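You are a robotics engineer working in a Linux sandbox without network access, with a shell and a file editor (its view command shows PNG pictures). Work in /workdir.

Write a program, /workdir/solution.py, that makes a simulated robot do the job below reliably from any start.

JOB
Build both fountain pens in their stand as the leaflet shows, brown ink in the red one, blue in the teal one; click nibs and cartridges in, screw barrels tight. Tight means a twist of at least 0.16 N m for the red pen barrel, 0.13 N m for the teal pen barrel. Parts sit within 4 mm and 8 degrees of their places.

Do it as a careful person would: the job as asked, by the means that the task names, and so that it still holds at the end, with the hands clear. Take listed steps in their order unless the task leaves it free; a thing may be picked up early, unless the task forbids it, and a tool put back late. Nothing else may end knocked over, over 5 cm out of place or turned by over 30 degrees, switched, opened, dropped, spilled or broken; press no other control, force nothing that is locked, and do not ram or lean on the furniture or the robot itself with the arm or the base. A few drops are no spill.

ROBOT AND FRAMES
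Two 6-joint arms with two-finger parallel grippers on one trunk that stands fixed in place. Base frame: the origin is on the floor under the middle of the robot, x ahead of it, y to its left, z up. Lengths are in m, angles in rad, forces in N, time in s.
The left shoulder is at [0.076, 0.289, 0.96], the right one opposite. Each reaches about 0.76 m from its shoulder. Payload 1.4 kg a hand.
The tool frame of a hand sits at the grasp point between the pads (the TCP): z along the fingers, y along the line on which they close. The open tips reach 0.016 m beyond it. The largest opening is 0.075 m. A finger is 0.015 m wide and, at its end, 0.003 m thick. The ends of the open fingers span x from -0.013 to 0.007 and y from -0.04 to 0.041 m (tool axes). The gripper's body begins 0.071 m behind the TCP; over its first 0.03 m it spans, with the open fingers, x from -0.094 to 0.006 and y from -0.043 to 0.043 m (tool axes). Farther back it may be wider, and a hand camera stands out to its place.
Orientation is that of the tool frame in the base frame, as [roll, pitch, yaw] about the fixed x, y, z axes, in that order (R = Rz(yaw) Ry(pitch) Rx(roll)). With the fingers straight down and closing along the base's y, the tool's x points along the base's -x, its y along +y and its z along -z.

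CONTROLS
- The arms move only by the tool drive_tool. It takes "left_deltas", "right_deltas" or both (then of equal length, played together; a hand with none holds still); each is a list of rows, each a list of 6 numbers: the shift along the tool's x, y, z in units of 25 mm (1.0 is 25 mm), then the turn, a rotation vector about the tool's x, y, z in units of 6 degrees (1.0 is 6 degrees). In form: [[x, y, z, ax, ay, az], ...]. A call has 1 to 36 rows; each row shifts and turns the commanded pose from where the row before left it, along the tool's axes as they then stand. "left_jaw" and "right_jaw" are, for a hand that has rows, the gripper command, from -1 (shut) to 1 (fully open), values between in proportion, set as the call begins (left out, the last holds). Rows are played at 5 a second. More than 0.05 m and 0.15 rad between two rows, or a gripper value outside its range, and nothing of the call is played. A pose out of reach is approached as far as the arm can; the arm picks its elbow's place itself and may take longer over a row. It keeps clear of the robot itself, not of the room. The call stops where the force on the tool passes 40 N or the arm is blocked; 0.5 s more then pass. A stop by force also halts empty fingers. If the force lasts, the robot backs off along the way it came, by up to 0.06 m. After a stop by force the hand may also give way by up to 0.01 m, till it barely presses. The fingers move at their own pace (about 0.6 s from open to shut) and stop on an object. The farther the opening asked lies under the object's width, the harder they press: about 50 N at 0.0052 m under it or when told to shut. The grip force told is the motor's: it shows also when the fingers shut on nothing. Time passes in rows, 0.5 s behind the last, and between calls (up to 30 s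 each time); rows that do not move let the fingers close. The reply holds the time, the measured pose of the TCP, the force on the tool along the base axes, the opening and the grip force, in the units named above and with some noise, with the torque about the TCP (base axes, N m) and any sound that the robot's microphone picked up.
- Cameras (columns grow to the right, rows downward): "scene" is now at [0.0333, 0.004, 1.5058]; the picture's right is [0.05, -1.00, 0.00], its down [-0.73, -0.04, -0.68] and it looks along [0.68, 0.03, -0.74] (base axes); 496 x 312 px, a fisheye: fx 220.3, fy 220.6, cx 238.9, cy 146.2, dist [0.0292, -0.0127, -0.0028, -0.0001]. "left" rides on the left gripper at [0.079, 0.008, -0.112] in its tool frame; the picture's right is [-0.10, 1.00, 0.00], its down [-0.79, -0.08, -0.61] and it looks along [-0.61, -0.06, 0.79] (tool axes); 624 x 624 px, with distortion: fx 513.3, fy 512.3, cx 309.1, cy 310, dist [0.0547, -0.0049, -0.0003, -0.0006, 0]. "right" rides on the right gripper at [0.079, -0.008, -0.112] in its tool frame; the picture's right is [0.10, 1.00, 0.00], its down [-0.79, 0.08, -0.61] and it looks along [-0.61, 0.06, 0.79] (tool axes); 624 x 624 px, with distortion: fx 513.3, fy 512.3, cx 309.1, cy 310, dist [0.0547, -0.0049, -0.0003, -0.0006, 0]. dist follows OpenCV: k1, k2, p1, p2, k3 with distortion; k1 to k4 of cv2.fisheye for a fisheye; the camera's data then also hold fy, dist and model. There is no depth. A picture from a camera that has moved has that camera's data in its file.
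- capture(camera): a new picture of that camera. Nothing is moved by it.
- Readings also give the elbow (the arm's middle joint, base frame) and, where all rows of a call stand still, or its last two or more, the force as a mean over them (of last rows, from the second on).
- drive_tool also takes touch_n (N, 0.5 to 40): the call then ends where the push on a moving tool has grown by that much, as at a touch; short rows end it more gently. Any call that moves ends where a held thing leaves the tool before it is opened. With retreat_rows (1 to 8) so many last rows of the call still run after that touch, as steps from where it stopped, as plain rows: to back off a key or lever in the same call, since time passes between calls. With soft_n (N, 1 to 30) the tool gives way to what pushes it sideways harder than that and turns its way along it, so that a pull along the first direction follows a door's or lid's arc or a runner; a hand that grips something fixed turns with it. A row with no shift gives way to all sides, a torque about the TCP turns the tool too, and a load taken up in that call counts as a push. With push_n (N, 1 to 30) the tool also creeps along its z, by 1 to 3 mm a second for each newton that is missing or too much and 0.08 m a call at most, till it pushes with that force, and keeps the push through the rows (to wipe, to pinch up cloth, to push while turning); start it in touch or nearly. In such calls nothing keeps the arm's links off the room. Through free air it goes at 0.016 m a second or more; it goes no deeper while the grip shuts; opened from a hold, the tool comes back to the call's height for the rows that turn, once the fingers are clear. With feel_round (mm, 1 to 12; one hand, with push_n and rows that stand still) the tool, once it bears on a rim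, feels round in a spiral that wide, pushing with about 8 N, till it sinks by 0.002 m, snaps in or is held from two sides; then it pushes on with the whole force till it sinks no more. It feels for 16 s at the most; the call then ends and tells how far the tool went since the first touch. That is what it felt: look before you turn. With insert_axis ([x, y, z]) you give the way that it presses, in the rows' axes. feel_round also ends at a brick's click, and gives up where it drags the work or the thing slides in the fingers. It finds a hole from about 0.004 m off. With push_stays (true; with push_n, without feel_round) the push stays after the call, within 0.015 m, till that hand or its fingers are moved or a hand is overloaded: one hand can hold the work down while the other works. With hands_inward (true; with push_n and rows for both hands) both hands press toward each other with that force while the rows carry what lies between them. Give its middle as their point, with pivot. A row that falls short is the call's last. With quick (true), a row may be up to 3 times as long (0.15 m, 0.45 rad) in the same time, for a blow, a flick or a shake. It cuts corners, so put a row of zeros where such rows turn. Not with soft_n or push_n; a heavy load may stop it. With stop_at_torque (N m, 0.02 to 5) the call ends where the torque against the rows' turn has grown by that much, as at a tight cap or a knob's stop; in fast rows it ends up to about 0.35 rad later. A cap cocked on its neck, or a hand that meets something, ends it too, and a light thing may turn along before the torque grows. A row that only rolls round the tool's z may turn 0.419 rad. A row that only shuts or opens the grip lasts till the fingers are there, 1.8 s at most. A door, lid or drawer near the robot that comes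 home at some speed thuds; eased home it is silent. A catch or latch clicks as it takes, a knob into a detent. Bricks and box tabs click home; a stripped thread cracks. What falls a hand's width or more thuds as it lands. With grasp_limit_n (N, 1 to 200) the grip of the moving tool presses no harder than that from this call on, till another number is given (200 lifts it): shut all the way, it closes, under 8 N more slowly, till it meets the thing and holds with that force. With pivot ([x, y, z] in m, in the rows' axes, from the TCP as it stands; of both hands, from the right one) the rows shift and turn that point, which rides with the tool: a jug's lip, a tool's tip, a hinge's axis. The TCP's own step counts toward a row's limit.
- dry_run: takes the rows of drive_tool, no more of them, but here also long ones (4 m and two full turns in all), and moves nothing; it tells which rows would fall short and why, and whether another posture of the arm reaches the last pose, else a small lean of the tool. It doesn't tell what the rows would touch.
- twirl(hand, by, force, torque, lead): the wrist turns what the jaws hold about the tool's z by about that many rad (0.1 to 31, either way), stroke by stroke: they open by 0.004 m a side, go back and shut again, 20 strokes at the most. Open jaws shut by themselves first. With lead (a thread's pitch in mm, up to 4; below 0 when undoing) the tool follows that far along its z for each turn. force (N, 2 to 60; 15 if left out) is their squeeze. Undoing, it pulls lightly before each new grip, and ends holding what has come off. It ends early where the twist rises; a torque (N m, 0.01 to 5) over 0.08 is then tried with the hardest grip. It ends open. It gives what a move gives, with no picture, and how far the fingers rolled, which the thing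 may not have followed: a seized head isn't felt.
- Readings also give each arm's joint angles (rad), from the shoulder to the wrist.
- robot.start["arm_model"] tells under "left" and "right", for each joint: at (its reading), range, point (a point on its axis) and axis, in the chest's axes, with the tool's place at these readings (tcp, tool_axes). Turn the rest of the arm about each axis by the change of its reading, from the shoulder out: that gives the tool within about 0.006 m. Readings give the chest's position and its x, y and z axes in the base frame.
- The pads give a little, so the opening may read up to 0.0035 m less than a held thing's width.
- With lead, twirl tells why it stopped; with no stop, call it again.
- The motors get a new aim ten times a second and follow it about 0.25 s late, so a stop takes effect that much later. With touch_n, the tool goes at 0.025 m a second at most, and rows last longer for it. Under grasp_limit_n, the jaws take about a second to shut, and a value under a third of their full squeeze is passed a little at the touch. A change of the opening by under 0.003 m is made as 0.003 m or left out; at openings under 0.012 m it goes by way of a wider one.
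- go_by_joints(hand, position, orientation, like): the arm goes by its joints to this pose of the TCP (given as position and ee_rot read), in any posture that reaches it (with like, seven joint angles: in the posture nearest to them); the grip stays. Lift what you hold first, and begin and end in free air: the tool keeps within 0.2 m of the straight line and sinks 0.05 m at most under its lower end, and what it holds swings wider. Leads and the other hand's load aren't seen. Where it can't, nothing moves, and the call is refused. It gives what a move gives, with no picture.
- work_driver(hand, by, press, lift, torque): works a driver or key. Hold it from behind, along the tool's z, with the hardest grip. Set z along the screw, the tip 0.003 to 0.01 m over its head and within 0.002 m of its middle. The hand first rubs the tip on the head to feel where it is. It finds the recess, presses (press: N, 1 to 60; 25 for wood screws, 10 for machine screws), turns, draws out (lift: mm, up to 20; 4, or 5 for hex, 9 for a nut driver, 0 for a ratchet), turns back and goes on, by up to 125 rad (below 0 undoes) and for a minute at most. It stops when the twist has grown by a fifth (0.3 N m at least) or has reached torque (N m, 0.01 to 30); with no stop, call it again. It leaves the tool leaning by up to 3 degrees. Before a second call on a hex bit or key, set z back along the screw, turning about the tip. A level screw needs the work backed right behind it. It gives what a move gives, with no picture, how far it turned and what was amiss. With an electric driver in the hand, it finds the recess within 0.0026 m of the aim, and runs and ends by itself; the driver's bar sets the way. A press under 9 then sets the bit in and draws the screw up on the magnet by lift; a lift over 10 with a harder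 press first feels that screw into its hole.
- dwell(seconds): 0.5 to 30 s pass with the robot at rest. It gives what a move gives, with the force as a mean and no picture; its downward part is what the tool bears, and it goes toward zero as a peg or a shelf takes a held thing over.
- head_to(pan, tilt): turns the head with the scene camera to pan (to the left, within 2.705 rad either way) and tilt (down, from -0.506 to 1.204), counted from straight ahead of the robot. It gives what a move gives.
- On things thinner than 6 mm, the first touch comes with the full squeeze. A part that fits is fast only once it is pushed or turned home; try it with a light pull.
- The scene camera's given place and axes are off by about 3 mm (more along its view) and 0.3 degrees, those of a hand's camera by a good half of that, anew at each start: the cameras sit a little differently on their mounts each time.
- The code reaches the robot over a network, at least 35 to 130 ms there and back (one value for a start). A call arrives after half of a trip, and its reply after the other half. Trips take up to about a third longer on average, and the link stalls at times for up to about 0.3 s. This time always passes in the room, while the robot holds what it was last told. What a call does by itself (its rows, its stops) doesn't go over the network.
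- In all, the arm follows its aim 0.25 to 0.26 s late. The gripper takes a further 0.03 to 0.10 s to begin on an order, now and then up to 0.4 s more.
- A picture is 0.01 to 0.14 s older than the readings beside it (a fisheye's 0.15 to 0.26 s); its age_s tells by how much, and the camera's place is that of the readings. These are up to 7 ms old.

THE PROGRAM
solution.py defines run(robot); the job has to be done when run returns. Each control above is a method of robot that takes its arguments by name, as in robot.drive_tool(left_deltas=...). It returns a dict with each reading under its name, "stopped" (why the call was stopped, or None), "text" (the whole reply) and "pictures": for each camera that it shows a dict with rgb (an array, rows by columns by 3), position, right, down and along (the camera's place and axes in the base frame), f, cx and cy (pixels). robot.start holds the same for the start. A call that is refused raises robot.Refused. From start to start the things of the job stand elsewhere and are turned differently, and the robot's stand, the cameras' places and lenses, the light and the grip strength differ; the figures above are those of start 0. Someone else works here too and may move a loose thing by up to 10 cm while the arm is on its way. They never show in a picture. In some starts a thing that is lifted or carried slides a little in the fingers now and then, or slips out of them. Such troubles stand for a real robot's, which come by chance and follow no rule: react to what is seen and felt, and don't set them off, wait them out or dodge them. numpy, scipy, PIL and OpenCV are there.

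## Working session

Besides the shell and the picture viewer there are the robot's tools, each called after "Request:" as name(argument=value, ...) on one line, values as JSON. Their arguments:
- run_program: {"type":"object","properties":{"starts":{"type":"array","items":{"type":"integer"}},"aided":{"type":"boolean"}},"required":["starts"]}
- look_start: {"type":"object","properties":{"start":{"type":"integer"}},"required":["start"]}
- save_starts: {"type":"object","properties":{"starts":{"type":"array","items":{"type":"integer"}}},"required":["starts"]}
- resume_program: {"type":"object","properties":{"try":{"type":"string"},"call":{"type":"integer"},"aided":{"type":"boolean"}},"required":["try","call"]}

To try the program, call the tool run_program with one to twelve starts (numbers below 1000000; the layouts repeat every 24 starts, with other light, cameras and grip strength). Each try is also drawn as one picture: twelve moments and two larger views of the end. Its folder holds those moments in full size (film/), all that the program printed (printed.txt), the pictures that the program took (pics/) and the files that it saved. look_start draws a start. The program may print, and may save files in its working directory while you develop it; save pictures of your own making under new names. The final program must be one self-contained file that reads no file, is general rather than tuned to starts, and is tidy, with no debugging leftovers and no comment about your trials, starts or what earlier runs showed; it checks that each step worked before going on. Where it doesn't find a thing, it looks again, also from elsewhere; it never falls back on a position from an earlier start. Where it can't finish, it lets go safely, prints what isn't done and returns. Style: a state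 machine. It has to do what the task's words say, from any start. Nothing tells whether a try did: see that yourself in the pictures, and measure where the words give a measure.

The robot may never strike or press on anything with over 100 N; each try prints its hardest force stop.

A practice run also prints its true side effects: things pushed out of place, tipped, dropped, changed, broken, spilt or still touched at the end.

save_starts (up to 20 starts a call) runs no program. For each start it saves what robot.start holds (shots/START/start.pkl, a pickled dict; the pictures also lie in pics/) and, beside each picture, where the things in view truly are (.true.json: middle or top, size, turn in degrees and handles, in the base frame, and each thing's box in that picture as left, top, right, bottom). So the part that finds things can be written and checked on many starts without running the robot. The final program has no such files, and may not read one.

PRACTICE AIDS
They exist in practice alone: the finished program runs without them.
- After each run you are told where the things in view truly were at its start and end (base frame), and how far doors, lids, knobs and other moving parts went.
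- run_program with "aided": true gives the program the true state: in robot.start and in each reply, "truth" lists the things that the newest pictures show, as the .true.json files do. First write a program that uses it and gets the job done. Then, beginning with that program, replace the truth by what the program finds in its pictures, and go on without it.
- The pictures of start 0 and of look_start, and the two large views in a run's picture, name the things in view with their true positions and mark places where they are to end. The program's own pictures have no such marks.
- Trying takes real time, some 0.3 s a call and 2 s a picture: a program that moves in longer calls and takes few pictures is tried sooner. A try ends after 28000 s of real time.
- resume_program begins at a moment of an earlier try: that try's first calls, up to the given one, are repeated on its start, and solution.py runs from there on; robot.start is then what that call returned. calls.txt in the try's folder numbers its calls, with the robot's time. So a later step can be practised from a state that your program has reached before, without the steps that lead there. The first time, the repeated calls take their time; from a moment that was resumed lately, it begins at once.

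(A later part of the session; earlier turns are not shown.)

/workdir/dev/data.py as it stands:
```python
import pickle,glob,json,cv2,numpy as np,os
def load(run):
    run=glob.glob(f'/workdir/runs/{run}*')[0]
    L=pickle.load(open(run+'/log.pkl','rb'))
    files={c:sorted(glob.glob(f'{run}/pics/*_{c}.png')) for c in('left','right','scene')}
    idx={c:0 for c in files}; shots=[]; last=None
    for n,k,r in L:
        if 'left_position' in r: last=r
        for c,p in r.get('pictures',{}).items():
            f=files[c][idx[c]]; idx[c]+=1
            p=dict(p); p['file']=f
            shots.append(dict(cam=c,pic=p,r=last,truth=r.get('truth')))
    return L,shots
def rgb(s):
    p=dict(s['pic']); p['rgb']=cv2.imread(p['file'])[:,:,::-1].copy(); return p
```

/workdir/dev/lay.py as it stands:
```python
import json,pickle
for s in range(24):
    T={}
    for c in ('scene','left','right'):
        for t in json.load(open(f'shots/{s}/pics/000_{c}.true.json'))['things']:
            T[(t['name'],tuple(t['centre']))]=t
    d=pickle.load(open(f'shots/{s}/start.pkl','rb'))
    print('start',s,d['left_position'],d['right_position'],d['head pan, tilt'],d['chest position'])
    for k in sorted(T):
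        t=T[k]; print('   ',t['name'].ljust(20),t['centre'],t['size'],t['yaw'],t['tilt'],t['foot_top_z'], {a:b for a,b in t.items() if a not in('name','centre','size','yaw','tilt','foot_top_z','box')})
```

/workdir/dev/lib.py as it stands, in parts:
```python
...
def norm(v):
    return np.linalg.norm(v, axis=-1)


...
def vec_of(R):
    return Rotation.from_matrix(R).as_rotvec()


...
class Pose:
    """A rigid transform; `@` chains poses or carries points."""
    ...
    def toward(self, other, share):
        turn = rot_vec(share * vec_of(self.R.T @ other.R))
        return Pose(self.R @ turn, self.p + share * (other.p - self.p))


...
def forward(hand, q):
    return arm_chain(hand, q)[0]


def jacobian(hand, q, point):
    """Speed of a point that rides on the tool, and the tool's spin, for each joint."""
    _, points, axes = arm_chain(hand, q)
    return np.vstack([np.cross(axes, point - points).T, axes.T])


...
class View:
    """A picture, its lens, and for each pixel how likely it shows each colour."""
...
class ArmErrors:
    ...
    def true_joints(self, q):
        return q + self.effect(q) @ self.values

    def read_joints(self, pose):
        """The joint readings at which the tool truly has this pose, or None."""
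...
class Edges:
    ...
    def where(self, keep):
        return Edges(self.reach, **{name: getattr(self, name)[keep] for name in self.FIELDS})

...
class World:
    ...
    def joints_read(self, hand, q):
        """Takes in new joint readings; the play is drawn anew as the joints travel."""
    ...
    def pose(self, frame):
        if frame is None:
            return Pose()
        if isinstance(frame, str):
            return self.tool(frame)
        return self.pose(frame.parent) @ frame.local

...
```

```bash
cd /workdir; python3 dev/lay.py; cat dev/kin.py; cat runs/008*/printed.txt | head -40
```

```text
start 0 [0.3245, 0.0911, 0.966] [0.3469, -0.19, 0.9656] [0.051, 0.826] [-0.0002, 0.0001, 0.9601]
    blue ink cartridge   [0.427, 0.225, 0.793] [0.007, 0.007, 0.038] -23.0 0 [0.774, 0.812] {}
    brown ink cartridge  [0.478, -0.157, 0.793] [0.007, 0.007, 0.038] -11.0 0 [0.774, 0.812] {}
    pen leaflet          [0.724, 0.05, 0.873] [0.42, 0.193, 0.265] -90.0 0 [0.74, 1.005] {}
    pen part holder      [0.45, 0.215, 0.772] [0.19, 0.06, 0.065] -23.0 0 [0.74, 0.805] {}
    pen part holder      [0.502, -0.162, 0.772] [0.19, 0.06, 0.065] -11.0 0 [0.74, 0.805] {}
    pen stand            [0.574, 0.016, 0.756] [0.16, 0.075, 0.032] -91.0 0 [0.74, 0.772] {}
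    red nib section      [0.477, -0.022, 0.748] [0.016, 0.016, 0.062] -153.0 90 [0.738, 0.757] {}
    teal desk pen cap    [0.527, -0.167, 0.794] [0.016, 0.016, 0.06] -11.0 0 [0.764, 0.824] {}
    teal nib section     [0.395, 0.001, 0.748] [0.016, 0.016, 0.062] 10.0 90 [0.74, 0.756] {}
    teal pen barrel      [0.576, -0.176, 0.823] [0.016, 0.016, 0.074] -11.0 0 [0.786, 0.86] {}
start 1 [0.2729, 0.4461, 1.0128] [0.2886, -0.1695, 0.997] [0.496, 1.033] [-0.0001, 0.0, 0.96]
    brown ink cartridge  [0.495, -0.152, 0.793] [0.007, 0.007, 0.038] -13.0 0 [0.774, 0.812] {}
    pen part holder      [0.52, -0.157, 0.772] [0.19, 0.06, 0.065] -13.0 0 [0.74, 0.805] {}
    pen stand            [0.508, 0.034, 0.756] [0.16, 0.075, 0.032] 146.0 0 [0.74, 0.772] {}
    red nib section      [0.61, -0.271, 0.748] [0.016, 0.016, 0.062] -118.0 90 [0.738, 0.758] {}
    red pen barrel       [0.618, 0.168, 0.823] [0.016, 0.016, 0.074] -4.0 0 [0.786, 0.86] {}
    teal desk pen cap    [0.544, -0.163, 0.794] [0.016, 0.016, 0.06] -13.0 0 [0.764, 0.824] {}
    teal nib section     [0.427, 0.184, 0.748] [0.016, 0.016, 0.062] 74.0 90 [0.74, 0.756] {}
    teal pen barrel      [0.593, -0.175, 0.823] [0.016, 0.016, 0.074] -13.0 0 [0.786, 0.86] {}
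start 2 [0.2908, 0.4082, 0.9649] [0.2954, -0.2641, 0.9653] [-0.473, 1.182] [0.0, -0.0, 0.9601]
    blue ink cartridge   [0.439, 0.208, 0.793] [0.007, 0.007, 0.038] -8.0 0 [0.774, 0.812] {}
    brown ink cartridge  [0.422, -0.214, 0.793] [0.007, 0.007, 0.038] -4.0 0 [0.774, 0.812] {}
    pen part holder      [0.447, -0.216, 0.772] [0.19, 0.06, 0.065] -4.0 0 [0.74, 0.805] {}
    pen part holder      [0.463, 0.205, 0.772] [0.19, 0.06, 0.065] -8.0 0 [0.74, 0.805] {}
    pen stand            [0.428, -0.063, 0.756] [0.16, 0.075, 0.032] 155.0 0 [0.74, 0.772] {}
    red desk pen cap     [0.488, 0.201, 0.794] [0.016, 0.016, 0.06] -8.0 0 [0.764, 0.824] {}
    red pen barrel       [0.538, 0.194, 0.823] [0.016, 0.016, 0.074] -8.0 0 [0.786, 0.86] {}
    teal desk pen cap    [0.472, -0.218, 0.794] [0.016, 0.016, 0.06] -4.0 0 [0.764, 0.824] {}
    teal nib section     [0.479, 0.107, 0.748] [0.016, 0.016, 0.062] -48.0 90 [0.74, 0.756] {}
    teal pen barrel      [0.521, -0.222, 0.823] [0.016, 0.016, 0.074] -4.0 0 [0.786, 0.86] {}
start 3 [0.271, 0.0484, 0.9995] [0.3573, -0.253, 0.9661] [0.37, 1.201] [0.0001, -0.0001, 0.9599]
    blue ink cartridge   [0.319, 0.209, 0.793] [0.007, 0.007, 0.038] -2.0 0 [0.774, 0.812] {}
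    brown ink cartridge  [0.327, -0.177, 0.793] [0.007, 0.007, 0.038] 6.0 0 [0.774, 0.812] {}
    pen leaflet          [0.604, 0.02, 0.873] [0.42, 0.193, 0.265] -89.0 0 [0.74, 1.005] {}
    pen part holder      [0.344, 0.208, 0.772] [0.19, 0.06, 0.065] -2.0 0 [0.74, 0.805] {}
    pen part holder      [0.352, -0.175, 0.772] [0.19, 0.06, 0.065] 6.0 0 [0.74, 0.805] {}
    pen stand            [0.38, 0.07, 0.756] [0.16, 0.075, 0.032] -37.0 0 [0.74, 0.772] {}
    red desk pen cap     [0.369, 0.207, 0.794] [0.016, 0.016, 0.06] -2.0 0 [0.764, 0.824] {}
    red nib section      [0.492, -0.282, 0.748] [0.016, 0.016, 0.062] -32.0 90 [0.738, 0.757] {}
    red pen barrel       [0.419, 0.206, 0.823] [0.016, 0.016, 0.074] -2.0 0 [0.786, 0.86] {}
    teal desk pen cap    [0.376, -0.172, 0.794] [0.016, 0.016, 0.06] 6.0 0 [0.764, 0.824] {}
    teal nib section     [0.426, -0.082, 0.748] [0.016, 0.016, 0.062] -70.0 90 [0.74, 0.756] {}
    teal pen barrel      [0.426, -0.166, 0.823] [0.016, 0.016, 0.074] 6.0 0 [0.786, 0.86] {}
start 4 [0.3229, 0.0945, 0.9678] [0.2828, -0.1767, 1.029] [0.185, 0.873] [0.0, 0.0001, 0.9598]
    brown ink cartridge  [0.43, -0.127, 0.793] [0.007, 0.007, 0.038] 15.0 0 [0.774, 0.812] {}
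    pen leaflet          [0.715, -0.003, 0.873] [0.42, 0.193, 0.265] -87.0 0 [0.74, 1.005] {}
    pen part holder      [0.455, -0.12, 0.772] [0.19, 0.06, 0.065] 15.0 0 [0.74, 0.805] {}
    pen part holder      [0.49, 0.252, 0.772] [0.19, 0.06, 0.065] 6.0 0 [0.74, 0.805] {}
    pen stand            [0.464, 0.006, 0.756] [0.16, 0.075, 0.032] 178.0 0 [0.74, 0.772] {}
    red nib section      [0.519, 0.118, 0.748] [0.016, 0.016, 0.062] -18.0 90 [0.74, 0.756] {}
    red pen barrel       [0.565, 0.259, 0.823] [0.016, 0.016, 0.074] 6.0 0 [0.786, 0.86] {}
    teal desk pen cap    [0.479, -0.114, 0.794] [0.016, 0.016, 0.06] 15.0 0 [0.764, 0.824] {}
    teal nib section     [0.432, 0.144, 0.748] [0.016, 0.016, 0.062] -127.0 90 [0.74, 0.756] {}
    teal pen barrel      [0.527, -0.1, 0.823] [0.016, 0.016, 0.074] 15.0 0 [0.786, 0.86] {}
start 5 [0.2917, 0.4149, 0.9621] [0.3223, -0.229, 1.0086] [-0.108, 0.639] [-0.0001, -0.0001, 0.9601]
    blue ink cartridge   [0.454, 0.228, 0.793] [0.007, 0.007, 0.038] -10.0 0 [0.774, 0.812] {}
    brown ink cartridge  [0.475, -0.194, 0.793] [0.007, 0.007, 0.038] -10.0 0 [0.774, 0.812] {}
    pen part holder      [0.479, 0.224, 0.772] [0.19, 0.06, 0.065] -10.0 0 [0.74, 0.805] {}
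    pen part holder      [0.5, -0.198, 0.772] [0.19, 0.06, 0.065] -10.0 0 [0.74, 0.805] {}
    pen stand            [0.492, -0.068, 0.756] [0.16, 0.075, 0.032] 176.0 0 [0.74, 0.772] {}
    red desk pen cap     [0.504, 0.22, 0.794] [0.016, 0.016, 0.06] -10.0 0 [0.764, 0.824] {}
    red nib section      [0.565, 0.127, 0.748] [0.016, 0.016, 0.062] 31.0 90 [0.74, 0.756] {}
    red pen barrel       [0.553, 0.211, 0.823] [0.016, 0.016, 0.074] -10.0 0 [0.786, 0.86] {}
    teal desk pen cap    [0.524, -0.202, 0.794] [0.016, 0.016, 0.06] -10.0 0 [0.764, 0.824] {}
    teal nib section     [0.584, 0.034, 0.748] [0.016, 0.016, 0.062] -73.0 90 [0.74, 0.756] {}
    teal pen barrel      [0.574, -0.21, 0.823] [0.016, 0.016, 0.074] -10.0 0 [0.786, 0.86] {}
start 6 [0.3171, 0.1031, 0.9674] [0.2926, -0.1551, 0.9912] [0.262, 1.201] [-0.0001, -0.0, 0.96]
    blue ink cartridge   [0.41, 0.221, 0.793] [0.007, 0.007, 0.038] 1.0 0 [0.774, 0.812] {}
    brown ink cartridge  [0.397, -0.21, 0.793] [0.007, 0.007, 0.038] -6.0 0 [0.774, 0.812] {}
    pen leaflet          [0.662, 0.023, 0.873] [0.42, 0.193, 0.265] -95.0 0 [0.74, 1.005] {}
    pen part holder      [0.422, -0.212, 0.772] [0.19, 0.06, 0.065] -6.0 0 [0.74, 0.805] {}
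    pen part holder      [0.435, 0.221, 0.772] [0.19, 0.06, 0.065] 1.0 0 [0.74, 0.805] {}
    pen stand            [0.434, 0.026, 0.756] [0.16, 0.075, 0.032] -172.0 0 [0.74, 0.772] {}
    red desk pen cap     [0.46, 0.222, 0.794] [0.016, 0.016, 0.06] 1.0 0 [0.764, 0.824] {}
    red nib section      [0.4, -0.077, 0.748] [0.016, 0.016, 0.062] 94.0 90 [0.738, 0.757] {}
    teal desk pen cap    [0.447, -0.215, 0.794] [0.016, 0.016, 0.06] -6.0 0 [0.764, 0.824] {}
    teal nib section     [0.443, 0.135, 0.748] [0.016, 0.016, 0.062] 156.0 90 [0.74, 0.756] {}
    teal pen barrel      [0.496, -0.22, 0.823] [0.016, 0.016, 0.074] -6.0 0 [0.786, 0.86] {}
start 7 [0.2627, 0.464, 0.9617] [0.3153, -0.1021, 0.9662] [0.192, 0.88] [-0.0001, -0.0, 0.96]
    brown ink cartridge  [0.401, -0.143, 0.793] [0.007, 0.007, 0.038] -11.0 0 [0.774, 0.812] {}
    pen leaflet          [0.674, 0.078, 0.873] [0.42, 0.193, 0.265] -90.0 0 [0.74, 1.005] {}
    pen part holder      [0.4, 0.223, 0.772] [0.19, 0.06, 0.065] 1.0 0 [0.74, 0.805] {}
    pen part holder      [0.426, -0.148, 0.772] [0.19, 0.06, 0.065] -11.0 0 [0.74, 0.805] {}
    pen stand            [0.455, 0.096, 0.756] [0.16, 0.075, 0.032] -27.0 0 [0.74, 0.772] {}
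    red desk pen cap     [0.425, 0.224, 0.794] [0.016, 0.016, 0.06] 1.0 0 [0.764, 0.824] {}
    red nib section      [0.406, -0.009, 0.748] [0.016, 0.016, 0.062] 126.0 90 [0.737, 0.759] {}
    red pen barrel       [0.475, 0.225, 0.823] [0.016, 0.016, 0.074] 1.0 0 [0.786, 0.86] {}
    teal desk pen cap    [0.45, -0.153, 0.794] [0.016, 0.016, 0.06] -11.0 0 [0.764, 0.824] {}
    teal nib section     [0.533, 0.308, 0.748] [0.016, 0.016, 0.062] 90.0 90 [0.74, 0.756] {}
    teal pen barrel      [0.499, -0.162, 0.823] [0.016, 0.016, 0.074] -11.0 0 [0.786, 0.86] {}
start 8 [0.2883, 0.4206, 0.9634] [0.2754, -0.1878, 1.0193] [0.209, 0.972] [-0.0002, 0.0, 0.9599]
    blue ink cartridge   [0.388, 0.22, 0.793] [0.007, 0.007, 0.038] 6.0 0 [0.774, 0.812] {}
    brown ink cartridge  [0.42, -0.176, 0.793] [0.007, 0.007, 0.038] 3.0 0 [0.774, 0.812] {}
    pen part holder      [0.413, 0.223, 0.772] [0.19, 0.06, 0.065] 6.0 0 [0.74, 0.805] {}
    pen part holder      [0.445, -0.175, 0.772] [0.19, 0.06, 0.065] 3.0 0 [0.74, 0.805] {}
    pen stand            [0.446, 0.04, 0.756] [0.16, 0.075, 0.032] 136.0 0 [0.74, 0.772] {}
    red desk pen cap     [0.438, 0.226, 0.794] [0.016, 0.016, 0.06] 6.0 0 [0.764, 0.824] {}
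    red nib section      [0.458, -0.257, 0.748] [0.016, 0.016, 0.062] -102.0 90 [0.738, 0.757] {}
    red pen barrel       [0.488, 0.231, 0.823] [0.016, 0.016, 0.074] 6.0 0 [0.786, 0.86] {}
    teal desk pen cap    [0.47, -0.173, 0.794] [0.016, 0.016, 0.06] 3.0 0 [0.764, 0.824] {}
    teal nib section     [0.321, -0.089, 0.748] [0.016, 0.016, 0.062] -120.0 90 [0.74, 0.756] {}
    teal pen barrel      [0.52, -0.171, 0.823] [0.016, 0.016, 0.074] 3.0 0 [0.786, 0.86] {}
start 9 [0.2584, 0.475, 1.0199] [0.2987, -0.1456, 1.0028] [0.129, 0.794] [-0.0, 0.0003, 0.9598]
    blue ink cartridge   [0.412, 0.293, 0.793] [0.007, 0.007, 0.038] -2.0 0 [0.774, 0.812] {}
    brown ink cartridge  [0.368, -0.126, 0.793] [0.007, 0.007, 0.038] -2.0 0 [0.774, 0.812] {}
    pen part holder      [0.393, -0.126, 0.772] [0.19, 0.06, 0.065] -2.0 0 [0.74, 0.805] {}
    pen part holder      [0.437, 0.292, 0.772] [0.19, 0.06, 0.065] -2.0 0 [0.74, 0.805] {}
    pen stand            [0.445, 0.063, 0.756] [0.16, 0.075, 0.032] 30.0 0 [0.74, 0.772] {}
    red nib section      [0.366, 0.192, 0.748] [0.016, 0.016, 0.062] 125.0 90 [0.738, 0.757] {}
    red pen barrel       [0.512, 0.29, 0.823] [0.016, 0.016, 0.074] -2.0 0 [0.786, 0.86] {}
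    teal desk pen cap    [0.418, -0.127, 0.794] [0.016, 0.016, 0.06] -2.0 0 [0.764, 0.824] {}
    teal nib section     [0.352, 0.371, 0.748] [0.016, 0.016, 0.062] 150.0 90 [0.74, 0.756] {}
    teal pen barrel      [0.468, -0.129, 0.823] [0.016, 0.016, 0.074] -2.0 0 [0.786, 0.86] {}
start 10 [0.2727, 0.4459, 1.0064] [0.2463, -0.4747, 0.9634] [0.358, 0.641] [-0.0001, 0.0001, 0.96]
    blue ink cartridge   [0.444, 0.237, 0.793] [0.007, 0.007, 0.038] 21.0 0 [0.774, 0.812] {}
    pen part holder      [0.467, 0.246, 0.772] [0.19, 0.06, 0.065] 21.0 0 [0.74, 0.805] {}
    pen stand            [0.532, 0.01, 0.756] [0.16, 0.075, 0.032] -83.0 0 [0.74, 0.772] {}
    red pen barrel       [0.537, 0.273, 0.823] [0.016, 0.016, 0.074] 21.0 0 [0.786, 0.86] {}
    teal desk pen cap    [0.538, -0.129, 0.794] [0.016, 0.016, 0.06] -2.0 0 [0.764, 0.824] {}
    teal nib section     [0.425, 0.121, 0.748] [0.016, 0.016, 0.062] -103.0 90 [0.74, 0.756] {}
    teal pen barrel      [0.588, -0.131, 0.823] [0.016, 0.016, 0.074] -2.0 0 [0.786, 0.86] {}
start 11 [0.2754, 0.4468, 0.9629] [0.2822, -0.1766, 1.0147] [0.56, 0.941] [0.0, -0.0001, 0.96]
    brown ink cartridge  [0.405, -0.066, 0.793] [0.007, 0.007, 0.038] -43.0 0 [0.774, 0.812] {}
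    pen part holder      [0.423, -0.084, 0.772] [0.19, 0.06, 0.065] -43.0 0 [0.74, 0.805] {}
    pen stand            [0.578, 0.021, 0.756] [0.16, 0.075, 0.032] 47.0 0 [0.74, 0.772] {}
    red nib section      [0.494, 0.112, 0.748] [0.016, 0.016, 0.062] 128.0 90 [0.738, 0.757] {}
    red pen barrel       [0.72, 0.168, 0.823] [0.016, 0.016, 0.074] -25.0 0 [0.786, 0.86] {}
    teal desk pen cap    [0.441, -0.101, 0.794] [0.016, 0.016, 0.06] -43.0 0 [0.764, 0.824] {}
    teal nib section     [0.446, 0.007, 0.748] [0.016, 0.016, 0.062] 16.0 90 [0.74, 0.756] {}
    teal pen barrel      [0.478, -0.135, 0.823] [0.016, 0.016, 0.074] -43.0 0 [0.786, 0.86] {}
start 12 [0.2607, 0.0967, 1.0131] [0.3041, -0.1364, 0.9664] [-0.232, 1.035] [-0.0001, 0.0001, 0.96]
    blue ink cartridge   [0.337, 0.223, 0.793] [0.007, 0.007, 0.038] 8.0 0 [0.774, 0.812] {}
    brown ink cartridge  [0.351, -0.14, 0.793] [0.007, 0.007, 0.038] 9.0 0 [0.774, 0.812] {}
    pen leaflet          [0.62, 0.079, 0.873] [0.42, 0.193, 0.265] -91.0 0 [0.74, 1.005] {}
    pen part holder      [0.362, 0.226, 0.772] [0.19, 0.06, 0.065] 8.0 0 [0.74, 0.805] {}
    pen part holder      [0.376, -0.136, 0.772] [0.19, 0.06, 0.065] 9.0 0 [0.74, 0.805] {}
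    pen stand            [0.399, 0.052, 0.756] [0.16, 0.075, 0.032] 131.0 0 [0.74, 0.772] {}
    red desk pen cap     [0.387, 0.23, 0.794] [0.016, 0.016, 0.06] 8.0 0 [0.764, 0.824] {}
    red nib section      [0.552, -0.168, 0.748] [0.016, 0.016, 0.062] -75.0 90 [0.738, 0.757] {}
    red pen barrel       [0.436, 0.237, 0.823] [0.016, 0.016, 0.074] 8.0 0 [0.786, 0.86] {}
    teal desk pen cap    [0.401, -0.131, 0.794] [0.016, 0.016, 0.06] 9.0 0 [0.764, 0.824] {}
    teal nib section     [0.427, 0.309, 0.748] [0.016, 0.016, 0.062] -18.0 90 [0.74, 0.756] {}
    teal pen barrel      [0.45, -0.123, 0.823] [0.016, 0.016, 0.074] 9.0 0 [0.786, 0.86] {}
start 13 [0.2939, 0.4091, 0.9646] [0.309, -0.2493, 1.0209] [-0.396, 1.187] [-0.0, -0.0, 0.96]
    brown ink cartridge  [0.498, -0.219, 0.793] [0.007, 0.007, 0.038] 7.0 0 [0.774, 0.812] {}
    pen part holder      [0.523, -0.216, 0.772] [0.19, 0.06, 0.065] 7.0 0 [0.74, 0.805] {}
    pen part holder      [0.525, 0.178, 0.772] [0.19, 0.06, 0.065] -20.0 0 [0.74, 0.805] {}
    pen stand            [0.483, -0.077, 0.756] [0.16, 0.075, 0.032] -21.0 0 [0.74, 0.772] {}
    red nib section      [0.635, -0.209, 0.748] [0.016, 0.016, 0.062] -7.0 90 [0.737, 0.759] {}
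    red pen barrel       [0.595, 0.152, 0.823] [0.016, 0.016, 0.074] -20.0 0 [0.786, 0.86] {}
    teal desk pen cap    [0.548, -0.213, 0.794] [0.016, 0.016, 0.06] 7.0 0 [0.764, 0.824] {}
    teal nib section     [0.542, 0.049, 0.748] [0.016, 0.016, 0.062] 98.0 90 [0.74, 0.756] {}
    teal pen barrel      [0.597, -0.207, 0.823] [0.016, 0.016, 0.074] 7.0 0 [0.786, 0.86] {}
start 14 [0.3107, 0.1184, 0.9672] [0.3054, -0.1311, 0.9665] [-0.286, 1.201] [-0.0001, 0.0001, 0.96]
    blue ink cartridge   [0.328, 0.23, 0.793] [0.007, 0.007, 0.038] -11.0 0 [0.774, 0.812] {}
    brown ink cartridge  [0.388, -0.166, 0.793] [0.007, 0.007, 0.038] -11.0 0 [0.774, 0.812] {}
    pen leaflet          [0.626, 0.06, 0.873] [0.42, 0.193, 0.265] -91.0 0 [0.74, 1.005] {}
    pen part holder      [0.352, 0.225, 0.772] [0.19, 0.06, 0.065] -11.0 0 [0.74, 0.805] {}
    pen part holder      [0.412, -0.171, 0.772] [0.19, 0.06, 0.065] -11.0 0 [0.74, 0.805] {}
    pen stand            [0.36, 0.112, 0.756] [0.16, 0.075, 0.032] 174.0 0 [0.74, 0.772] {}
    red desk pen cap     [0.377, 0.221, 0.794] [0.016, 0.016, 0.06] -11.0 0 [0.764, 0.824] {}
    red nib section      [0.394, -0.065, 0.748] [0.016, 0.016, 0.062] -73.0 90 [0.738, 0.757] {}
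    red pen barrel       [0.426, 0.211, 0.823] [0.016, 0.016, 0.074] -11.0 0 [0.786, 0.86] {}
    teal desk pen cap    [0.437, -0.176, 0.794] [0.016, 0.016, 0.06] -11.0 0 [0.764, 0.824] {}
    teal nib section     [0.487, 0.305, 0.748] [0.016, 0.016, 0.062] -7.0 90 [0.74, 0.756] {}
    teal pen barrel      [0.486, -0.186, 0.823] [0.016, 0.016, 0.074] -11.0 0 [0.786, 0.86] {}
start 15 [0.283, 0.424, 0.9627] [0.313, -0.2438, 1.0038] [-0.284, 1.031] [-0.0001, 0.0, 0.9601]
    blue ink cartridge   [0.431, 0.222, 0.793] [0.007, 0.007, 0.038] -9.0 0 [0.774, 0.812] {}
    brown ink cartridge  [0.467, -0.18, 0.793] [0.007, 0.007, 0.038] 3.0 0 [0.774, 0.812] {}
    pen part holder      [0.456, 0.218, 0.772] [0.19, 0.06, 0.065] -9.0 0 [0.74, 0.805] {}
    pen part holder      [0.492, -0.179, 0.772] [0.19, 0.06, 0.065] 3.0 0 [0.74, 0.805] {}
    pen stand            [0.567, -0.034, 0.756] [0.16, 0.075, 0.032] -94.0 0 [0.74, 0.772] {}
    red desk pen cap     [0.48, 0.214, 0.794] [0.016, 0.016, 0.06] -9.0 0 [0.764, 0.824] {}
    red nib section      [0.433, -0.061, 0.748] [0.016, 0.016, 0.062] 171.0 90 [0.738, 0.757] {}
    red pen barrel       [0.53, 0.206, 0.823] [0.016, 0.016, 0.074] -9.0 0 [0.786, 0.86] {}
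    teal desk pen cap    [0.517, -0.177, 0.794] [0.016, 0.016, 0.06] 3.0 0 [0.764, 0.824] {}
    teal nib section     [0.442, 0.047, 0.748] [0.016, 0.016, 0.062] 45.0 90 [0.74, 0.756] {}
    teal pen barrel      [0.567, -0.175, 0.823] [0.016, 0.016, 0.074] 3.0 0 [0.786, 0.86] {}
start 16 [0.3084, 0.1236, 0.9662] [0.3012, -0.1421, 0.966] [0.691, 0.96] [0.0001, -0.0001, 0.9599]
    blue ink cartridge   [0.401, 0.297, 0.793] [0.007, 0.007, 0.038] -15.0 0 [0.774, 0.812] {}
    brown ink cartridge  [0.373, -0.122, 0.793] [0.007, 0.007, 0.038] 4.0 0 [0.774, 0.812] {}
    pen leaflet          [0.674, 0.1, 0.873] [0.42, 0.193, 0.265] -90.0 0 [0.74, 1.005] {}
    pen part holder      [0.398, -0.12, 0.772] [0.19, 0.06, 0.065] 4.0 0 [0.74, 0.805] {}
    pen part holder      [0.425, 0.29, 0.772] [0.19, 0.06, 0.065] -15.0 0 [0.74, 0.805] {}
    pen stand            [0.405, 0.037, 0.756] [0.16, 0.075, 0.032] 43.0 0 [0.74, 0.772] {}
    red desk pen cap     [0.45, 0.284, 0.794] [0.016, 0.016, 0.06] -15.0 0 [0.764, 0.824] {}
    red nib section      [0.641, -0.152, 0.748] [0.016, 0.016, 0.062] -109.0 90 [0.738, 0.757] {}
    red pen barrel       [0.498, 0.27, 0.823] [0.016, 0.016, 0.074] -15.0 0 [0.786, 0.86] {}
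    teal desk pen cap    [0.423, -0.119, 0.794] [0.016, 0.016, 0.06] 4.0 0 [0.764, 0.824] {}
    teal nib section     [0.521, 0.169, 0.748] [0.016, 0.016, 0.062] 38.0 90 [0.74, 0.756] {}
    teal pen barrel      [0.473, -0.116, 0.823] [0.016, 0.016, 0.074] 4.0 0 [0.786, 0.86] {}
start 17 [0.2617, 0.4654, 1.0169] [0.3011, -0.1442, 1.0061] [-0.347, 1.08] [-0.0001, 0.0, 0.9601]
    brown ink cartridge  [0.488, -0.115, 0.793] [0.007, 0.007, 0.038] 30.0 0 [0.774, 0.812] {}
    pen part holder      [0.499, 0.274, 0.772] [0.19, 0.06, 0.065] -10.0 0 [0.74, 0.805] {}
    pen part holder      [0.51, -0.103, 0.772] [0.19, 0.06, 0.065] 30.0 0 [0.74, 0.805] {}
    pen stand            [0.543, 0.092, 0.756] [0.16, 0.075, 0.032] 78.0 0 [0.74, 0.772] {}
    red desk pen cap     [0.524, 0.269, 0.794] [0.016, 0.016, 0.06] -10.0 0 [0.764, 0.824] {}
    red nib section      [0.457, 0.025, 0.748] [0.016, 0.016, 0.062] -170.0 90 [0.738, 0.757] {}
    red pen barrel       [0.573, 0.26, 0.823] [0.016, 0.016, 0.074] -10.0 0 [0.786, 0.86] {}
    teal desk pen cap    [0.531, -0.091, 0.794] [0.016, 0.016, 0.06] 30.0 0 [0.764, 0.824] {}
    teal nib section     [0.411, 0.114, 0.748] [0.016, 0.016, 0.062] 47.0 90 [0.74, 0.756] {}
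    teal pen barrel      [0.575, -0.066, 0.823] [0.016, 0.016, 0.074] 30.0 0 [0.786, 0.86] {}
start 18 [0.3006, 0.3947, 0.9639] [0.3179, -0.2802, 1.0245] [0.232, 1.011] [-0.0, 0.0002, 0.96]
    blue ink cartridge   [0.422, 0.218, 0.793] [0.007, 0.007, 0.038] -3.0 0 [0.774, 0.812] {}
    brown ink cartridge  [0.373, -0.222, 0.793] [0.007, 0.007, 0.038] 0.0 0 [0.774, 0.812] {}
    pen part holder      [0.398, -0.222, 0.772] [0.19, 0.06, 0.065] 0.0 0 [0.74, 0.805] {}
    pen part holder      [0.447, 0.217, 0.772] [0.19, 0.06, 0.065] -3.0 0 [0.74, 0.805] {}
    pen stand            [0.413, -0.08, 0.756] [0.16, 0.075, 0.032] -34.0 0 [0.74, 0.772] {}
    red nib section      [0.476, 0.047, 0.748] [0.016, 0.016, 0.062] 163.0 90 [0.738, 0.757] {}
    red pen barrel       [0.522, 0.213, 0.823] [0.016, 0.016, 0.074] -3.0 0 [0.786, 0.86] {}
    teal desk pen cap    [0.423, -0.222, 0.794] [0.016, 0.016, 0.06] 0.0 0 [0.764, 0.824] {}
    teal pen barrel      [0.473, -0.223, 0.823] [0.016, 0.016, 0.074] 0.0 0 [0.786, 0.86] {}
start 19 [0.3149, 0.1098, 0.9672] [0.2964, -0.1498, 1.0104] [0.295, 0.911] [-0.0002, -0.0001, 0.9599]
    blue ink cartridge   [0.474, 0.31, 0.793] [0.007, 0.007, 0.038] 11.0 0 [0.774, 0.812] {}
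    brown ink cartridge  [0.434, -0.128, 0.793] [0.007, 0.007, 0.038] 6.0 0 [0.774, 0.812] {}
    pen leaflet          [0.724, 0.1, 0.873] [0.42, 0.193, 0.265] -90.0 0 [0.74, 1.005] {}
    pen part holder      [0.459, -0.125, 0.772] [0.19, 0.06, 0.065] 6.0 0 [0.74, 0.805] {}
    pen part holder      [0.499, 0.315, 0.772] [0.19, 0.06, 0.065] 11.0 0 [0.74, 0.805] {}
    pen stand            [0.45, 0.055, 0.756] [0.16, 0.075, 0.032] 77.0 0 [0.74, 0.772] {}
    red desk pen cap     [0.523, 0.32, 0.794] [0.016, 0.016, 0.06] 11.0 0 [0.764, 0.824] {}
    red nib section      [0.625, -0.132, 0.748] [0.016, 0.016, 0.062] -178.0 90 [0.74, 0.756] {}
    teal desk pen cap    [0.484, -0.123, 0.794] [0.016, 0.016, 0.06] 6.0 0 [0.764, 0.824] {}
    teal nib section     [0.584, 0.066, 0.748] [0.016, 0.016, 0.062] 67.0 90 [0.74, 0.756] {}
    teal pen barrel      [0.533, -0.117, 0.823] [0.016, 0.016, 0.074] 6.0 0 [0.786, 0.86] {}
start 20 [0.2878, 0.4149, 0.9944] [0.2855, -0.1697, 1.0119] [0.394, 1.201] [-0.0, -0.0, 0.96]
    blue ink cartridge   [0.436, 0.21, 0.793] [0.007, 0.007, 0.038] 1.0 0 [0.774, 0.812] {}
    brown ink cartridge  [0.405, -0.224, 0.793] [0.007, 0.007, 0.038] 1.0 0 [0.774, 0.812] {}
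    pen part holder      [0.43, -0.223, 0.772] [0.19, 0.06, 0.065] 1.0 0 [0.74, 0.805] {}
    pen part holder      [0.461, 0.211, 0.772] [0.19, 0.06, 0.065] 1.0 0 [0.74, 0.805] {}
    pen stand            [0.446, -0.022, 0.756] [0.16, 0.075, 0.032] 90.0 0 [0.74, 0.772] {}
    red nib section      [0.316, -0.06, 0.748] [0.016, 0.016, 0.062] -145.0 90 [0.738, 0.757] {}
    red pen barrel       [0.536, 0.212, 0.823] [0.016, 0.016, 0.074] 1.0 0 [0.786, 0.86] {}
    teal desk pen cap    [0.455, -0.223, 0.794] [0.016, 0.016, 0.06] 1.0 0 [0.764, 0.824] {}
    teal nib section     [0.4, 0.125, 0.748] [0.016, 0.016, 0.062] -150.0 90 [0.74, 0.756] {}
    teal pen barrel      [0.505, -0.223, 0.823] [0.016, 0.016, 0.074] 1.0 0 [0.786, 0.86] {}
start 21 [0.2865, 0.4212, 0.9631] [0.3153, -0.2374, 1.0157] [-0.178, 1.201] [0.0, -0.0001, 0.96]
    blue ink cartridge   [0.423, 0.231, 0.793] [0.007, 0.007, 0.038] -2.0 0 [0.774, 0.812] {}
    brown ink cartridge  [0.392, -0.203, 0.793] [0.007, 0.007, 0.038] -2.0 0 [0.774, 0.812] {}
    pen leaflet          [0.647, -0.041, 0.873] [0.42, 0.193, 0.265] -96.0 0 [0.74, 1.005] {}
    pen part holder      [0.417, -0.203, 0.772] [0.19, 0.06, 0.065] -2.0 0 [0.74, 0.805] {}
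    pen part holder      [0.448, 0.23, 0.772] [0.19, 0.06, 0.065] -2.0 0 [0.74, 0.805] {}
    pen stand            [0.444, 0.015, 0.756] [0.16, 0.075, 0.032] -98.0 0 [0.74, 0.772] {}
    red nib section      [0.424, -0.118, 0.748] [0.016, 0.016, 0.062] 139.0 90 [0.738, 0.757] {}
    red pen barrel       [0.523, 0.227, 0.823] [0.016, 0.016, 0.074] -2.0 0 [0.786, 0.86] {}
    teal desk pen cap    [0.442, -0.204, 0.794] [0.016, 0.016, 0.06] -2.0 0 [0.764, 0.824] {}
    teal pen barrel      [0.492, -0.206, 0.823] [0.016, 0.016, 0.074] -2.0 0 [0.786, 0.86] {}
start 22 [0.3493, 0.1952, 0.9669] [0.2977, -0.1476, 1.0057] [0.012, 0.791] [-0.0, -0.0002, 0.9601]
    blue ink cartridge   [0.451, 0.21, 0.793] [0.007, 0.007, 0.038] 1.0 0 [0.774, 0.812] {}
    brown ink cartridge  [0.471, -0.15, 0.793] [0.007, 0.007, 0.038] 3.0 0 [0.774, 0.812] {}
    pen leaflet          [0.728, 0.074, 0.873] [0.42, 0.193, 0.265] -91.0 0 [0.74, 1.005] {}
    pen part holder      [0.476, 0.211, 0.772] [0.19, 0.06, 0.065] 1.0 0 [0.74, 0.805] {}
    pen part holder      [0.496, -0.149, 0.772] [0.19, 0.06, 0.065] 3.0 0 [0.74, 0.805] {}
    pen stand            [0.481, 0.07, 0.756] [0.16, 0.075, 0.032] 63.0 0 [0.74, 0.772] {}
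    red desk pen cap     [0.501, 0.211, 0.794] [0.016, 0.016, 0.06] 1.0 0 [0.764, 0.824] {}
    red nib section      [0.351, -0.106, 0.748] [0.016, 0.016, 0.062] 138.0 90 [0.737, 0.759] {}
    red pen barrel       [0.551, 0.211, 0.823] [0.016, 0.016, 0.074] 1.0 0 [0.786, 0.86] {}
    teal desk pen cap    [0.521, -0.148, 0.794] [0.016, 0.016, 0.06] 3.0 0 [0.764, 0.824] {}
    teal nib section     [0.52, 0.316, 0.748] [0.016, 0.016, 0.062] -78.0 90 [0.74, 0.756] {}
    teal pen barrel      [0.57, -0.146, 0.823] [0.016, 0.016, 0.074] 3.0 0 [0.786, 0.86] {}
start 23 [0.2677, 0.0658, 0.9667] [0.2956, -0.1554, 1.0242] [-0.438, 1.201] [0.0001, 0.0001, 0.96]
    blue ink cartridge   [0.371, 0.241, 0.793] [0.007, 0.007, 0.038] 1.0 0 [0.774, 0.812] {}
    brown ink cartridge  [0.349, -0.161, 0.793] [0.007, 0.007, 0.038] -8.0 0 [0.774, 0.812] {}
    pen leaflet          [0.624, 0.0, 0.873] [0.42, 0.193, 0.265] -90.0 0 [0.74, 1.005] {}
    pen part holder      [0.373, -0.164, 0.772] [0.19, 0.06, 0.065] -8.0 0 [0.74, 0.805] {}
    pen part holder      [0.396, 0.241, 0.772] [0.19, 0.06, 0.065] 1.0 0 [0.74, 0.805] {}
    pen stand            [0.364, -0.018, 0.756] [0.16, 0.075, 0.032] 177.0 0 [0.74, 0.772] {}
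    red desk pen cap     [0.421, 0.241, 0.794] [0.016, 0.016, 0.06] 1.0 0 [0.764, 0.824] {}
    red nib section      [0.503, -0.199, 0.748] [0.016, 0.016, 0.062] -20.0 90 [0.738, 0.757] {}
    red pen barrel       [0.471, 0.242, 0.823] [0.016, 0.016, 0.074] 1.0 0 [0.786, 0.86] {}
    teal desk pen cap    [0.398, -0.168, 0.794] [0.016, 0.016, 0.06] -8.0 0 [0.764, 0.824] {}
    teal nib section     [0.355, 0.133, 0.748] [0.016, 0.016, 0.062] 173.0 90 [0.74, 0.756] {}
    teal pen barrel      [0.448, -0.175, 0.823] [0.016, 0.016, 0.074] -8.0 0 [0.786, 0.86] {}
import numpy as np, pickle
from scipy.spatial.transform import Rotation as Rot
np.set_printoptions(precision=4,suppress=True,linewidth=170)
def Rx(a): c,s=np.cos(a),np.sin(a); return np.array([[1,0,0],[0,c,-s],[0,s,c]])
def Ry(a): c,s=np.cos(a),np.sin(a); return np.array([[c,0,s],[0,1,0],[-s,0,c]])
def Rz(a): c,s=np.cos(a),np.sin(a); return np.array([[c,-s,0],[s,c,0],[0,0,1]])
def rv(R): return Rot.from_matrix(R).as_rotvec()
def rm(v): return Rot.from_rotvec(v).as_matrix()
rad=np.radians; deg=np.degrees
DOWN=np.diag([-1.,1,-1])
SIDE={'left':1,'right':-1}
L1=0.264; L2=np.hypot(0.245,0.06); A2=np.arctan2(0.06,0.245); L3=0.074; TOOL=np.array([0.044,0,0.1663])
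LO=np.array([-2.583,-1.536,0.035,-1.536,0.035,-2.059]); HI=np.array([3.019,2.059,3.054,1.536,3.107,2.059])
def base(h): return np.array([0.06,0.3*SIDE[h],0.96])
def fk(h,q):
    s=SIDE[h]; R=Rz(-s*q[0]); p=base(h)+R@[0.02,0,0]
    R=R@Ry(q[1]); p=p+R@[0,0,L1]
    R=R@Ry(q[2]-np.pi/2); p=p+R@[0.245,0,0.06]
    R=R@Ry(q[3]); p=p+R@[L3,0,0]
    R=R@Rz(s*(q[4]-np.pi/2))@Rx(-s*q[5])@Ry(np.pi/2)
    return p+R@TOOL,R
def ik(h,p,R):
    s=SIDE[h]; W=p-R@TOOL-base(h); yaw=np.arctan2(W[1],W[0])
    M=Rz(-yaw)@R@Ry(-np.pi/2); z=M[:,0]
    a=np.arcsin(np.clip(z[1],-1,1)); pit=np.arctan2(-z[2],z[0])
    N=Rz(-a)@Ry(-pit)@M; roll=np.arctan2(N[2,1],N[1,1])
    r=np.hypot(W[0],W[1])-0.02-L3*np.cos(pit); zz=W[2]+L3*np.sin(pit); d=np.hypot(r,zz)
    if d>L1+L2-1e-4: return None
    e=np.arctan2(zz,r); b=np.arccos(np.clip((L1*L1+d*d-L2*L2)/(2*L1*d),-1,1)); g=np.arccos(np.clip((L1*L1+L2*L2-d*d)/(2*L1*L2),-1,1))
    q1=np.pi/2-e-b; q2=np.pi-g+A2
    return np.array([-s*yaw,q1,q2,pit-q1-q2+np.pi/2,np.pi/2+s*a,-s*roll])
def margin(h,p,R):
    q=ik(h,p,R)
    if q is None: return -1
    return min((q-LO).min(),(HI-q).min(),q[2]-A2)
def pose(r,h): return np.array(r[h+'_position']), Rot.from_euler('xyz', r[h+'_ee_rot']).as_matrix()
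def joints(r,h): q=r[h+'_joint angles']; return np.array(q[:2]+q[3:])
def rows_to(p,R,p1,R1,step=0.03,ang=0.12):
    v=rv(R.T@R1)
    n=int(max(1,np.ceil(np.linalg.norm(p1-p)/step),np.ceil(np.linalg.norm(v)/ang)))
    out=[];Rc=R.copy()
    for i in range(n):
        out.append(list(Rc.T@(p1-p)/n/0.025)+list(v/n/np.radians(6)))
        Rc=Rc@rm(v/n)
    return [[float(x) for x in r] for r in out]
def orient(yaw,tilt,roll=0): return Rz(yaw)@Ry(-tilt)@DOWN@Rz(roll)
[0.3884, 0.018, 0.7734] [-4.2, 3.6, 1.4] [-0.06, 0.05, -0.06] [[0.444, 0.015, 0.756]]
[0.389, 0.0195, 0.7717] [-8.0, 5.7, 2.6] [-0.05, -0.09, -0.02] [[0.444, 0.015, 0.756]]
[0.3893, 0.0198, 0.7718] [-9.6, 5.9, 1.9] [-0.01, -0.11, 0.01] [[0.444, 0.015, 0.756]]
[0.3895, 0.0201, 0.772] [-10.3, 5.3, 3.2] [-0.01, -0.18, 0.06] [[0.444, 0.015, 0.756]]
[0.3897, 0.0204, 0.772] [-11.0, 5.3, 5.2] [0.0, -0.18, 0.05] [[0.444, 0.015, 0.756]]
[0.3897, 0.0209, 0.7722] [-12.4, 4.7, 3.9] [0.01, -0.18, 0.09] [[0.444, 0.015, 0.756]]
[0.39, 0.0213, 0.7724] [-12.8, 4.9, 4.6] [0.02, -0.15, 0.09] [[0.444, 0.015, 0.756]]
[0.3902, 0.0216, 0.7726] [-15.2, 5.6, 3.8] [-0.01, -0.18, 0.1] [[0.444, 0.015, 0.756]]
[0.3904, 0.0219, 0.7727] [-14.0, 4.8, 4.9] [-0.02, -0.17, 0.1] [[0.444, 0.015, 0.756]]
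[0.3905, 0.022, 0.7727] [-15.9, 4.9, 4.4] [0.01, -0.17, 0.07] [[0.444, 0.015, 0.756]]
[0.3906, 0.0224, 0.7728] [-15.2, 6.2, 4.8] [0.01, -0.19, 0.04] [[0.444, 0.015, 0.756]]
[0.3909, 0.0228, 0.7728] [-17.4, 6.3, 5.0] [-0.01, -0.19, 0.05] [[0.444, 0.015, 0.756]]
```

```bash
cd /workdir/dev
cat > src/e_rig.py <<'E'
# ---------------------------------------------------------------------------------------------
# Driving the arms
# ---------------------------------------------------------------------------------------------

STIFFNESS = np.array([80.0, 80.0, 80.0, 10.0, 10.0, 10.0])
FRICTION_BAND = np.array([0.4, 1.6, 1.3, 1.15, 0.82, 0.82]) * DEG
FULL_GAP = 0.075
REST_ROW = [0.0] * 6


class Servo:
    """One arm's commanded joints. A joint moves only once its aim leads it by enough to beat its
    friction; that lead is learnt for both ways."""

    def __init__(self, hand, q):
        self.hand, self.aim = hand, q.copy()
        self.forth, self.back = FRICTION_BAND.copy(), -FRICTION_BAND

    def lead(self, way):
        return np.where(way > 0, self.forth, np.where(way < 0, self.back, (self.forth + self.back) / 2))

    def aims_along(self, q, path):
        """Aims that draw the joints from q through the path, and the way that each joint goes last."""
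        lead, way, aims = self.aim - q, np.zeros(6), []
        for goal in path:
            moving = np.abs(goal - q) > 0.015 * DEG
            way = np.where(moving, np.sign(goal - q), way)
            wanted = np.where(moving, self.lead(way), lead)
            if not aims and np.abs(wanted - lead).max() > 0.3 * DEG:
                aims.append(q + lead + 0.9 * (wanted - lead))
            q, lead = np.where(moving, goal, q), wanted
            aims.append(q + lead)
        return aims, way

    def learn(self, before, after, way):
        lead = self.aim - after
        stuck = np.abs(after - before) < 0.03 * DEG
        change = np.where(way == 0, 0, lead + way * stuck * 0.04 * DEG - self.lead(way))
        shared = np.clip(norm(after - before) / (8 * DEG), 0, 1)
        self.forth = self.forth + change * np.where(way > 0, 1, shared)
        self.back = self.back + change * np.where(way < 0, 1, shared)
        width = np.clip(self.forth - self.back, 1.2 * FRICTION_BAND, 3.2 * FRICTION_BAND)
        self.forth, self.back = (np.where(way < 0, self.back + width, self.forth),
                                 np.where(way < 0, self.back, self.forth - width))

    def rows(self, aims):
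        """The rows of drive_tool that lead through these aims."""
        rows = []
        for aim in aims:
            aim = np.clip(aim, JOINT_LOW + 0.02, JOINT_HIGH - 0.01)
            start, end = forward(self.hand, self.aim), forward(self.hand, aim)
            count = int(max(norm(end.p - start.p) / 0.035, np.abs(aim - self.aim).sum() / 0.14)) + 1
            for share in np.arange(1, count + 1) / count:
                end = forward(self.hand, self.aim + share * (aim - self.aim))
                step = start.inv() @ end
                rows.append(np.r_[step.p / 0.025, vec_of(step.R) / (6 * DEG)].tolist())
                start = end
            self.aim = aim
        return rows


class Rig:
    """The robot, kept in step with the filter."""

    def __init__(self, robot):
        self.robot = robot
        start = robot.start
        self.world = World({hand: self.read_pose(start, hand).inv() @ View(hand, start["pictures"][hand]).given
                            for hand in HANDS})
        self.reply = None
        self.take(start)
        self.servos = {hand: Servo(hand, self.joints(hand)) for hand in HANDS}

    @staticmethod
    def read_pose(reply, hand):
        return Pose(Rotation.from_euler("xyz", reply[hand + "_ee_rot"]).as_matrix(), reply[hand + "_position"])

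    def joints(self, hand):
        return self.world.arms[hand].q

    def gap(self, hand):
        return self.world.arms[hand].gap

    def take(self, reply):
        self.reply = reply
        for hand in HANDS:
            if hand + "_position" in reply:
                q = np.delete(reply[hand + "_joint angles"], 2)
                self.world.joints_read(hand, q)
                self.world.arms[hand].gap = reply[hand + "_finger_gap"]
        return reply

    def picture(self, camera):
        return View(camera, self.take(self.robot.capture(camera=camera))["pictures"][camera])

    def send(self, hand, aims, rest=1, **options):
        """Plays the aims; False if the robot stopped them."""
        servo = self.servos[hand]
        rows = servo.rows(aims) + [REST_ROW] * rest
        for first in range(0, len(rows), 36):
            reply = self.take(self.robot.drive_tool(**{hand + "_deltas": rows[first:first + 36]}, **options))
            if reply["stopped"]:
                print(f"The {hand} arm was stopped: {reply['stopped']}")
                servo.aim = self.joints(hand) + servo.lead(np.zeros(6))
                return False
        return True

    def follow(self, hand, path, free=True, **options):
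        """Draws the joint readings through the path; in free air the friction is learnt on the way."""
        servo, before = self.servos[hand], self.joints(hand)
        aims, way = servo.aims_along(before, path)
        done = self.send(hand, aims, **options)
        if done and free:
            servo.learn(before, self.joints(hand), way)
        return done

    def line(self, hand, goal, step=0.008):
        """Joint readings along the straight way to a true tool pose, or None."""
        start = self.world.tool(hand)
        count = int(max(norm(goal.p - start.p), 0.1 * norm(vec_of(start.R.T @ goal.R))) / step) + 1
        path = [self.world.arms[hand].read_joints(start.toward(goal, (i + 1) / count)) for i in range(count)]
        return None if any(q is None for q in path) else path

    def miss(self, hand, goal, point):
        """The shift of a point in the tool's frame, and the turn, that are left to the goal."""
        tool = self.world.tool(hand)
        return goal @ point - tool @ point, vec_of(goal.R @ tool.R.T)

    def settle(self, hand, goal, point=(0, 0, 0), tolerance=1.0 * MM, tries=7):
        """Brings a point of the tool to its place in the goal pose. Joints whose steps would be too
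        small to control stay, and the others make up for them."""
        for _ in range(tries):
            shift, turn = self.miss(hand, goal, point)
            if norm(shift) < tolerance and norm(turn) < 0.4 * DEG + 12 * tolerance:
                return True
            q, arm = self.joints(hand), self.world.arms[hand]
            weight = np.array([1, 1, 1, 0.03, 0.03, 0.03])
            J = jacobian(hand, arm.true_joints(q), self.world.tool(hand) @ point) * weight[:, None]
            wanted = np.r_[shift, turn] * weight
            best = (np.inf, None)
            for used in itertools.product((0, 1), repeat=6):
                step = np.linalg.solve(J.T @ J * np.outer(used, used) + 1e-6 * np.eye(6), J.T @ wanted * used)
                cost = norm(J @ step - wanted) ** 2 + (norm(J.T) ** 2 @ used) * (0.07 * DEG) ** 2 * any(used)
                if any(used) and cost < best[0]:
                    best = (cost, step)
            if not self.follow(hand, [q + best[1]]):
                return False
        return norm(self.miss(hand, goal, point)[0]) < 2 * tolerance

    def jaw(self, hand, gap, force=200):
        options = {hand + "_jaw": float(np.clip(2 * gap / FULL_GAP - 1, -1, 1)), "grasp_limit_n": force}
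        self.send(hand, [], rest=6 if force < 200 else 3, **options)
E
python3 - <<'E'
import sys; sys.path.insert(0,'/workdir/dev')
from data import *
L,S=load('007')
for n,k,r in L[:14]:
    if n=='note': continue
    print(n,{a:(b if not isinstance(b,list) else len(b)) for a,b in k.items()},list(r.keys()))
    if n=='drive_tool': print(r['text']); print(r['left_joint angles'],r['left_position'],r['left_ee_rot']); break
for n,k,r in L:
    if n=='capture': print(r.keys(), r['text']); print(r['pictures']); break
E
```

```text
start {} ['stopped', 'text', 't', 'left_position', 'left_ee_rot', 'left_ft_force', 'left_torque', 'left_finger_gap', 'left_grasp_force', 'left_joint angles', 'left_elbow', 'right_position', 'right_ee_rot', 'right_ft_force', 'right_torque', 'right_finger_gap', 'right_grasp_force', 'right_joint angles', 'right_elbow', 'chest position', 'chest axes', 'head pan, tilt', 'truth', 'pictures', 'arm_model']
drive_tool {'left_deltas': 14} ['stopped', 'text', 't', 'left_position', 'left_ee_rot', 'left_ft_force', 'left_mean force', 'left_torque', 'left_finger_gap', 'left_grasp_force', 'left_joint angles', 'left_elbow', 'right_position', 'right_ee_rot', 'right_ft_force', 'right_mean force', 'right_torque', 'right_finger_gap', 'right_grasp_force', 'right_joint angles', 'right_elbow', "left joints allow a turn about the tool's z of", 'chest position', 'chest axes', 'head pan, tilt', 'truth', 'pictures']
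t: 3.4
left_position: [0.3243, 0.1063, 0.8825]
left_ee_rot: [3.129, -0.012, 3.135]
left_ft_force: [-4.8, 3.4, -0.2]
left_mean force: [-4.84, 3.63, -0.7]
left_torque: [0.01, 0.06, -0.06]
left_finger_gap: 0.075
left_grasp_force: 0.0
left_joint angles: [0.564, 0.424, 0.0, 1.703, 1.031, 1.574, 0.555]
left_elbow: [0.169, 0.2311, 1.2009]
right_position: [0.3154, -0.2375, 1.0157]
right_ee_rot: [3.123, 0.009, -3.133]
right_ft_force: [-0.4, -0.1, -0.3]
right_mean force: [-0.09, 0.2, -0.07]
right_torque: [0.01, 0.0, 0.06]
right_finger_gap: 0.075
right_grasp_force: 0.1
right_joint angles: [0.197, 0.126, 0.0, 1.548, 1.456, 1.555, 0.188]
right_elbow: [0.112, -0.2899, 1.222]
left joints allow a turn about the tool's z of: [2.793, -1.396]
chest position: [0.0, -0.0001, 0.96]
chest axes: [[1.0, 0.0, 0.0], [0.0, 1.0, 0.0], [0.0, 0.0, 1.0]]
head pan, tilt: [-0.178, 1.201]
[0.564, 0.424, 0.0, 1.703, 1.031, 1.574, 0.555] [0.3243, 0.1063, 0.8825] [3.129, -0.012, 3.135]
dict_keys(['stopped', 'text', 'taken', 'truth', 'pictures']) taken
{'right': {'position': array([ 0.3342, -0.2612,  1.0121]), 'right': array([-0.9962, -0.0466, -0.0743]), 'down': array([-0.0801,  0.1387,  0.9871]), 'along': array([-0.0357,  0.9892, -0.1419]), 'f': 513.3, 'cx': 309.1, 'cy': 310.0, 'fy': 512.3, 'dist': array([ 0.0547, -0.0049, -0.0003, -0.0006,  0.    ]), 'model': 'radial', 'age_s': 0.076}}
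```

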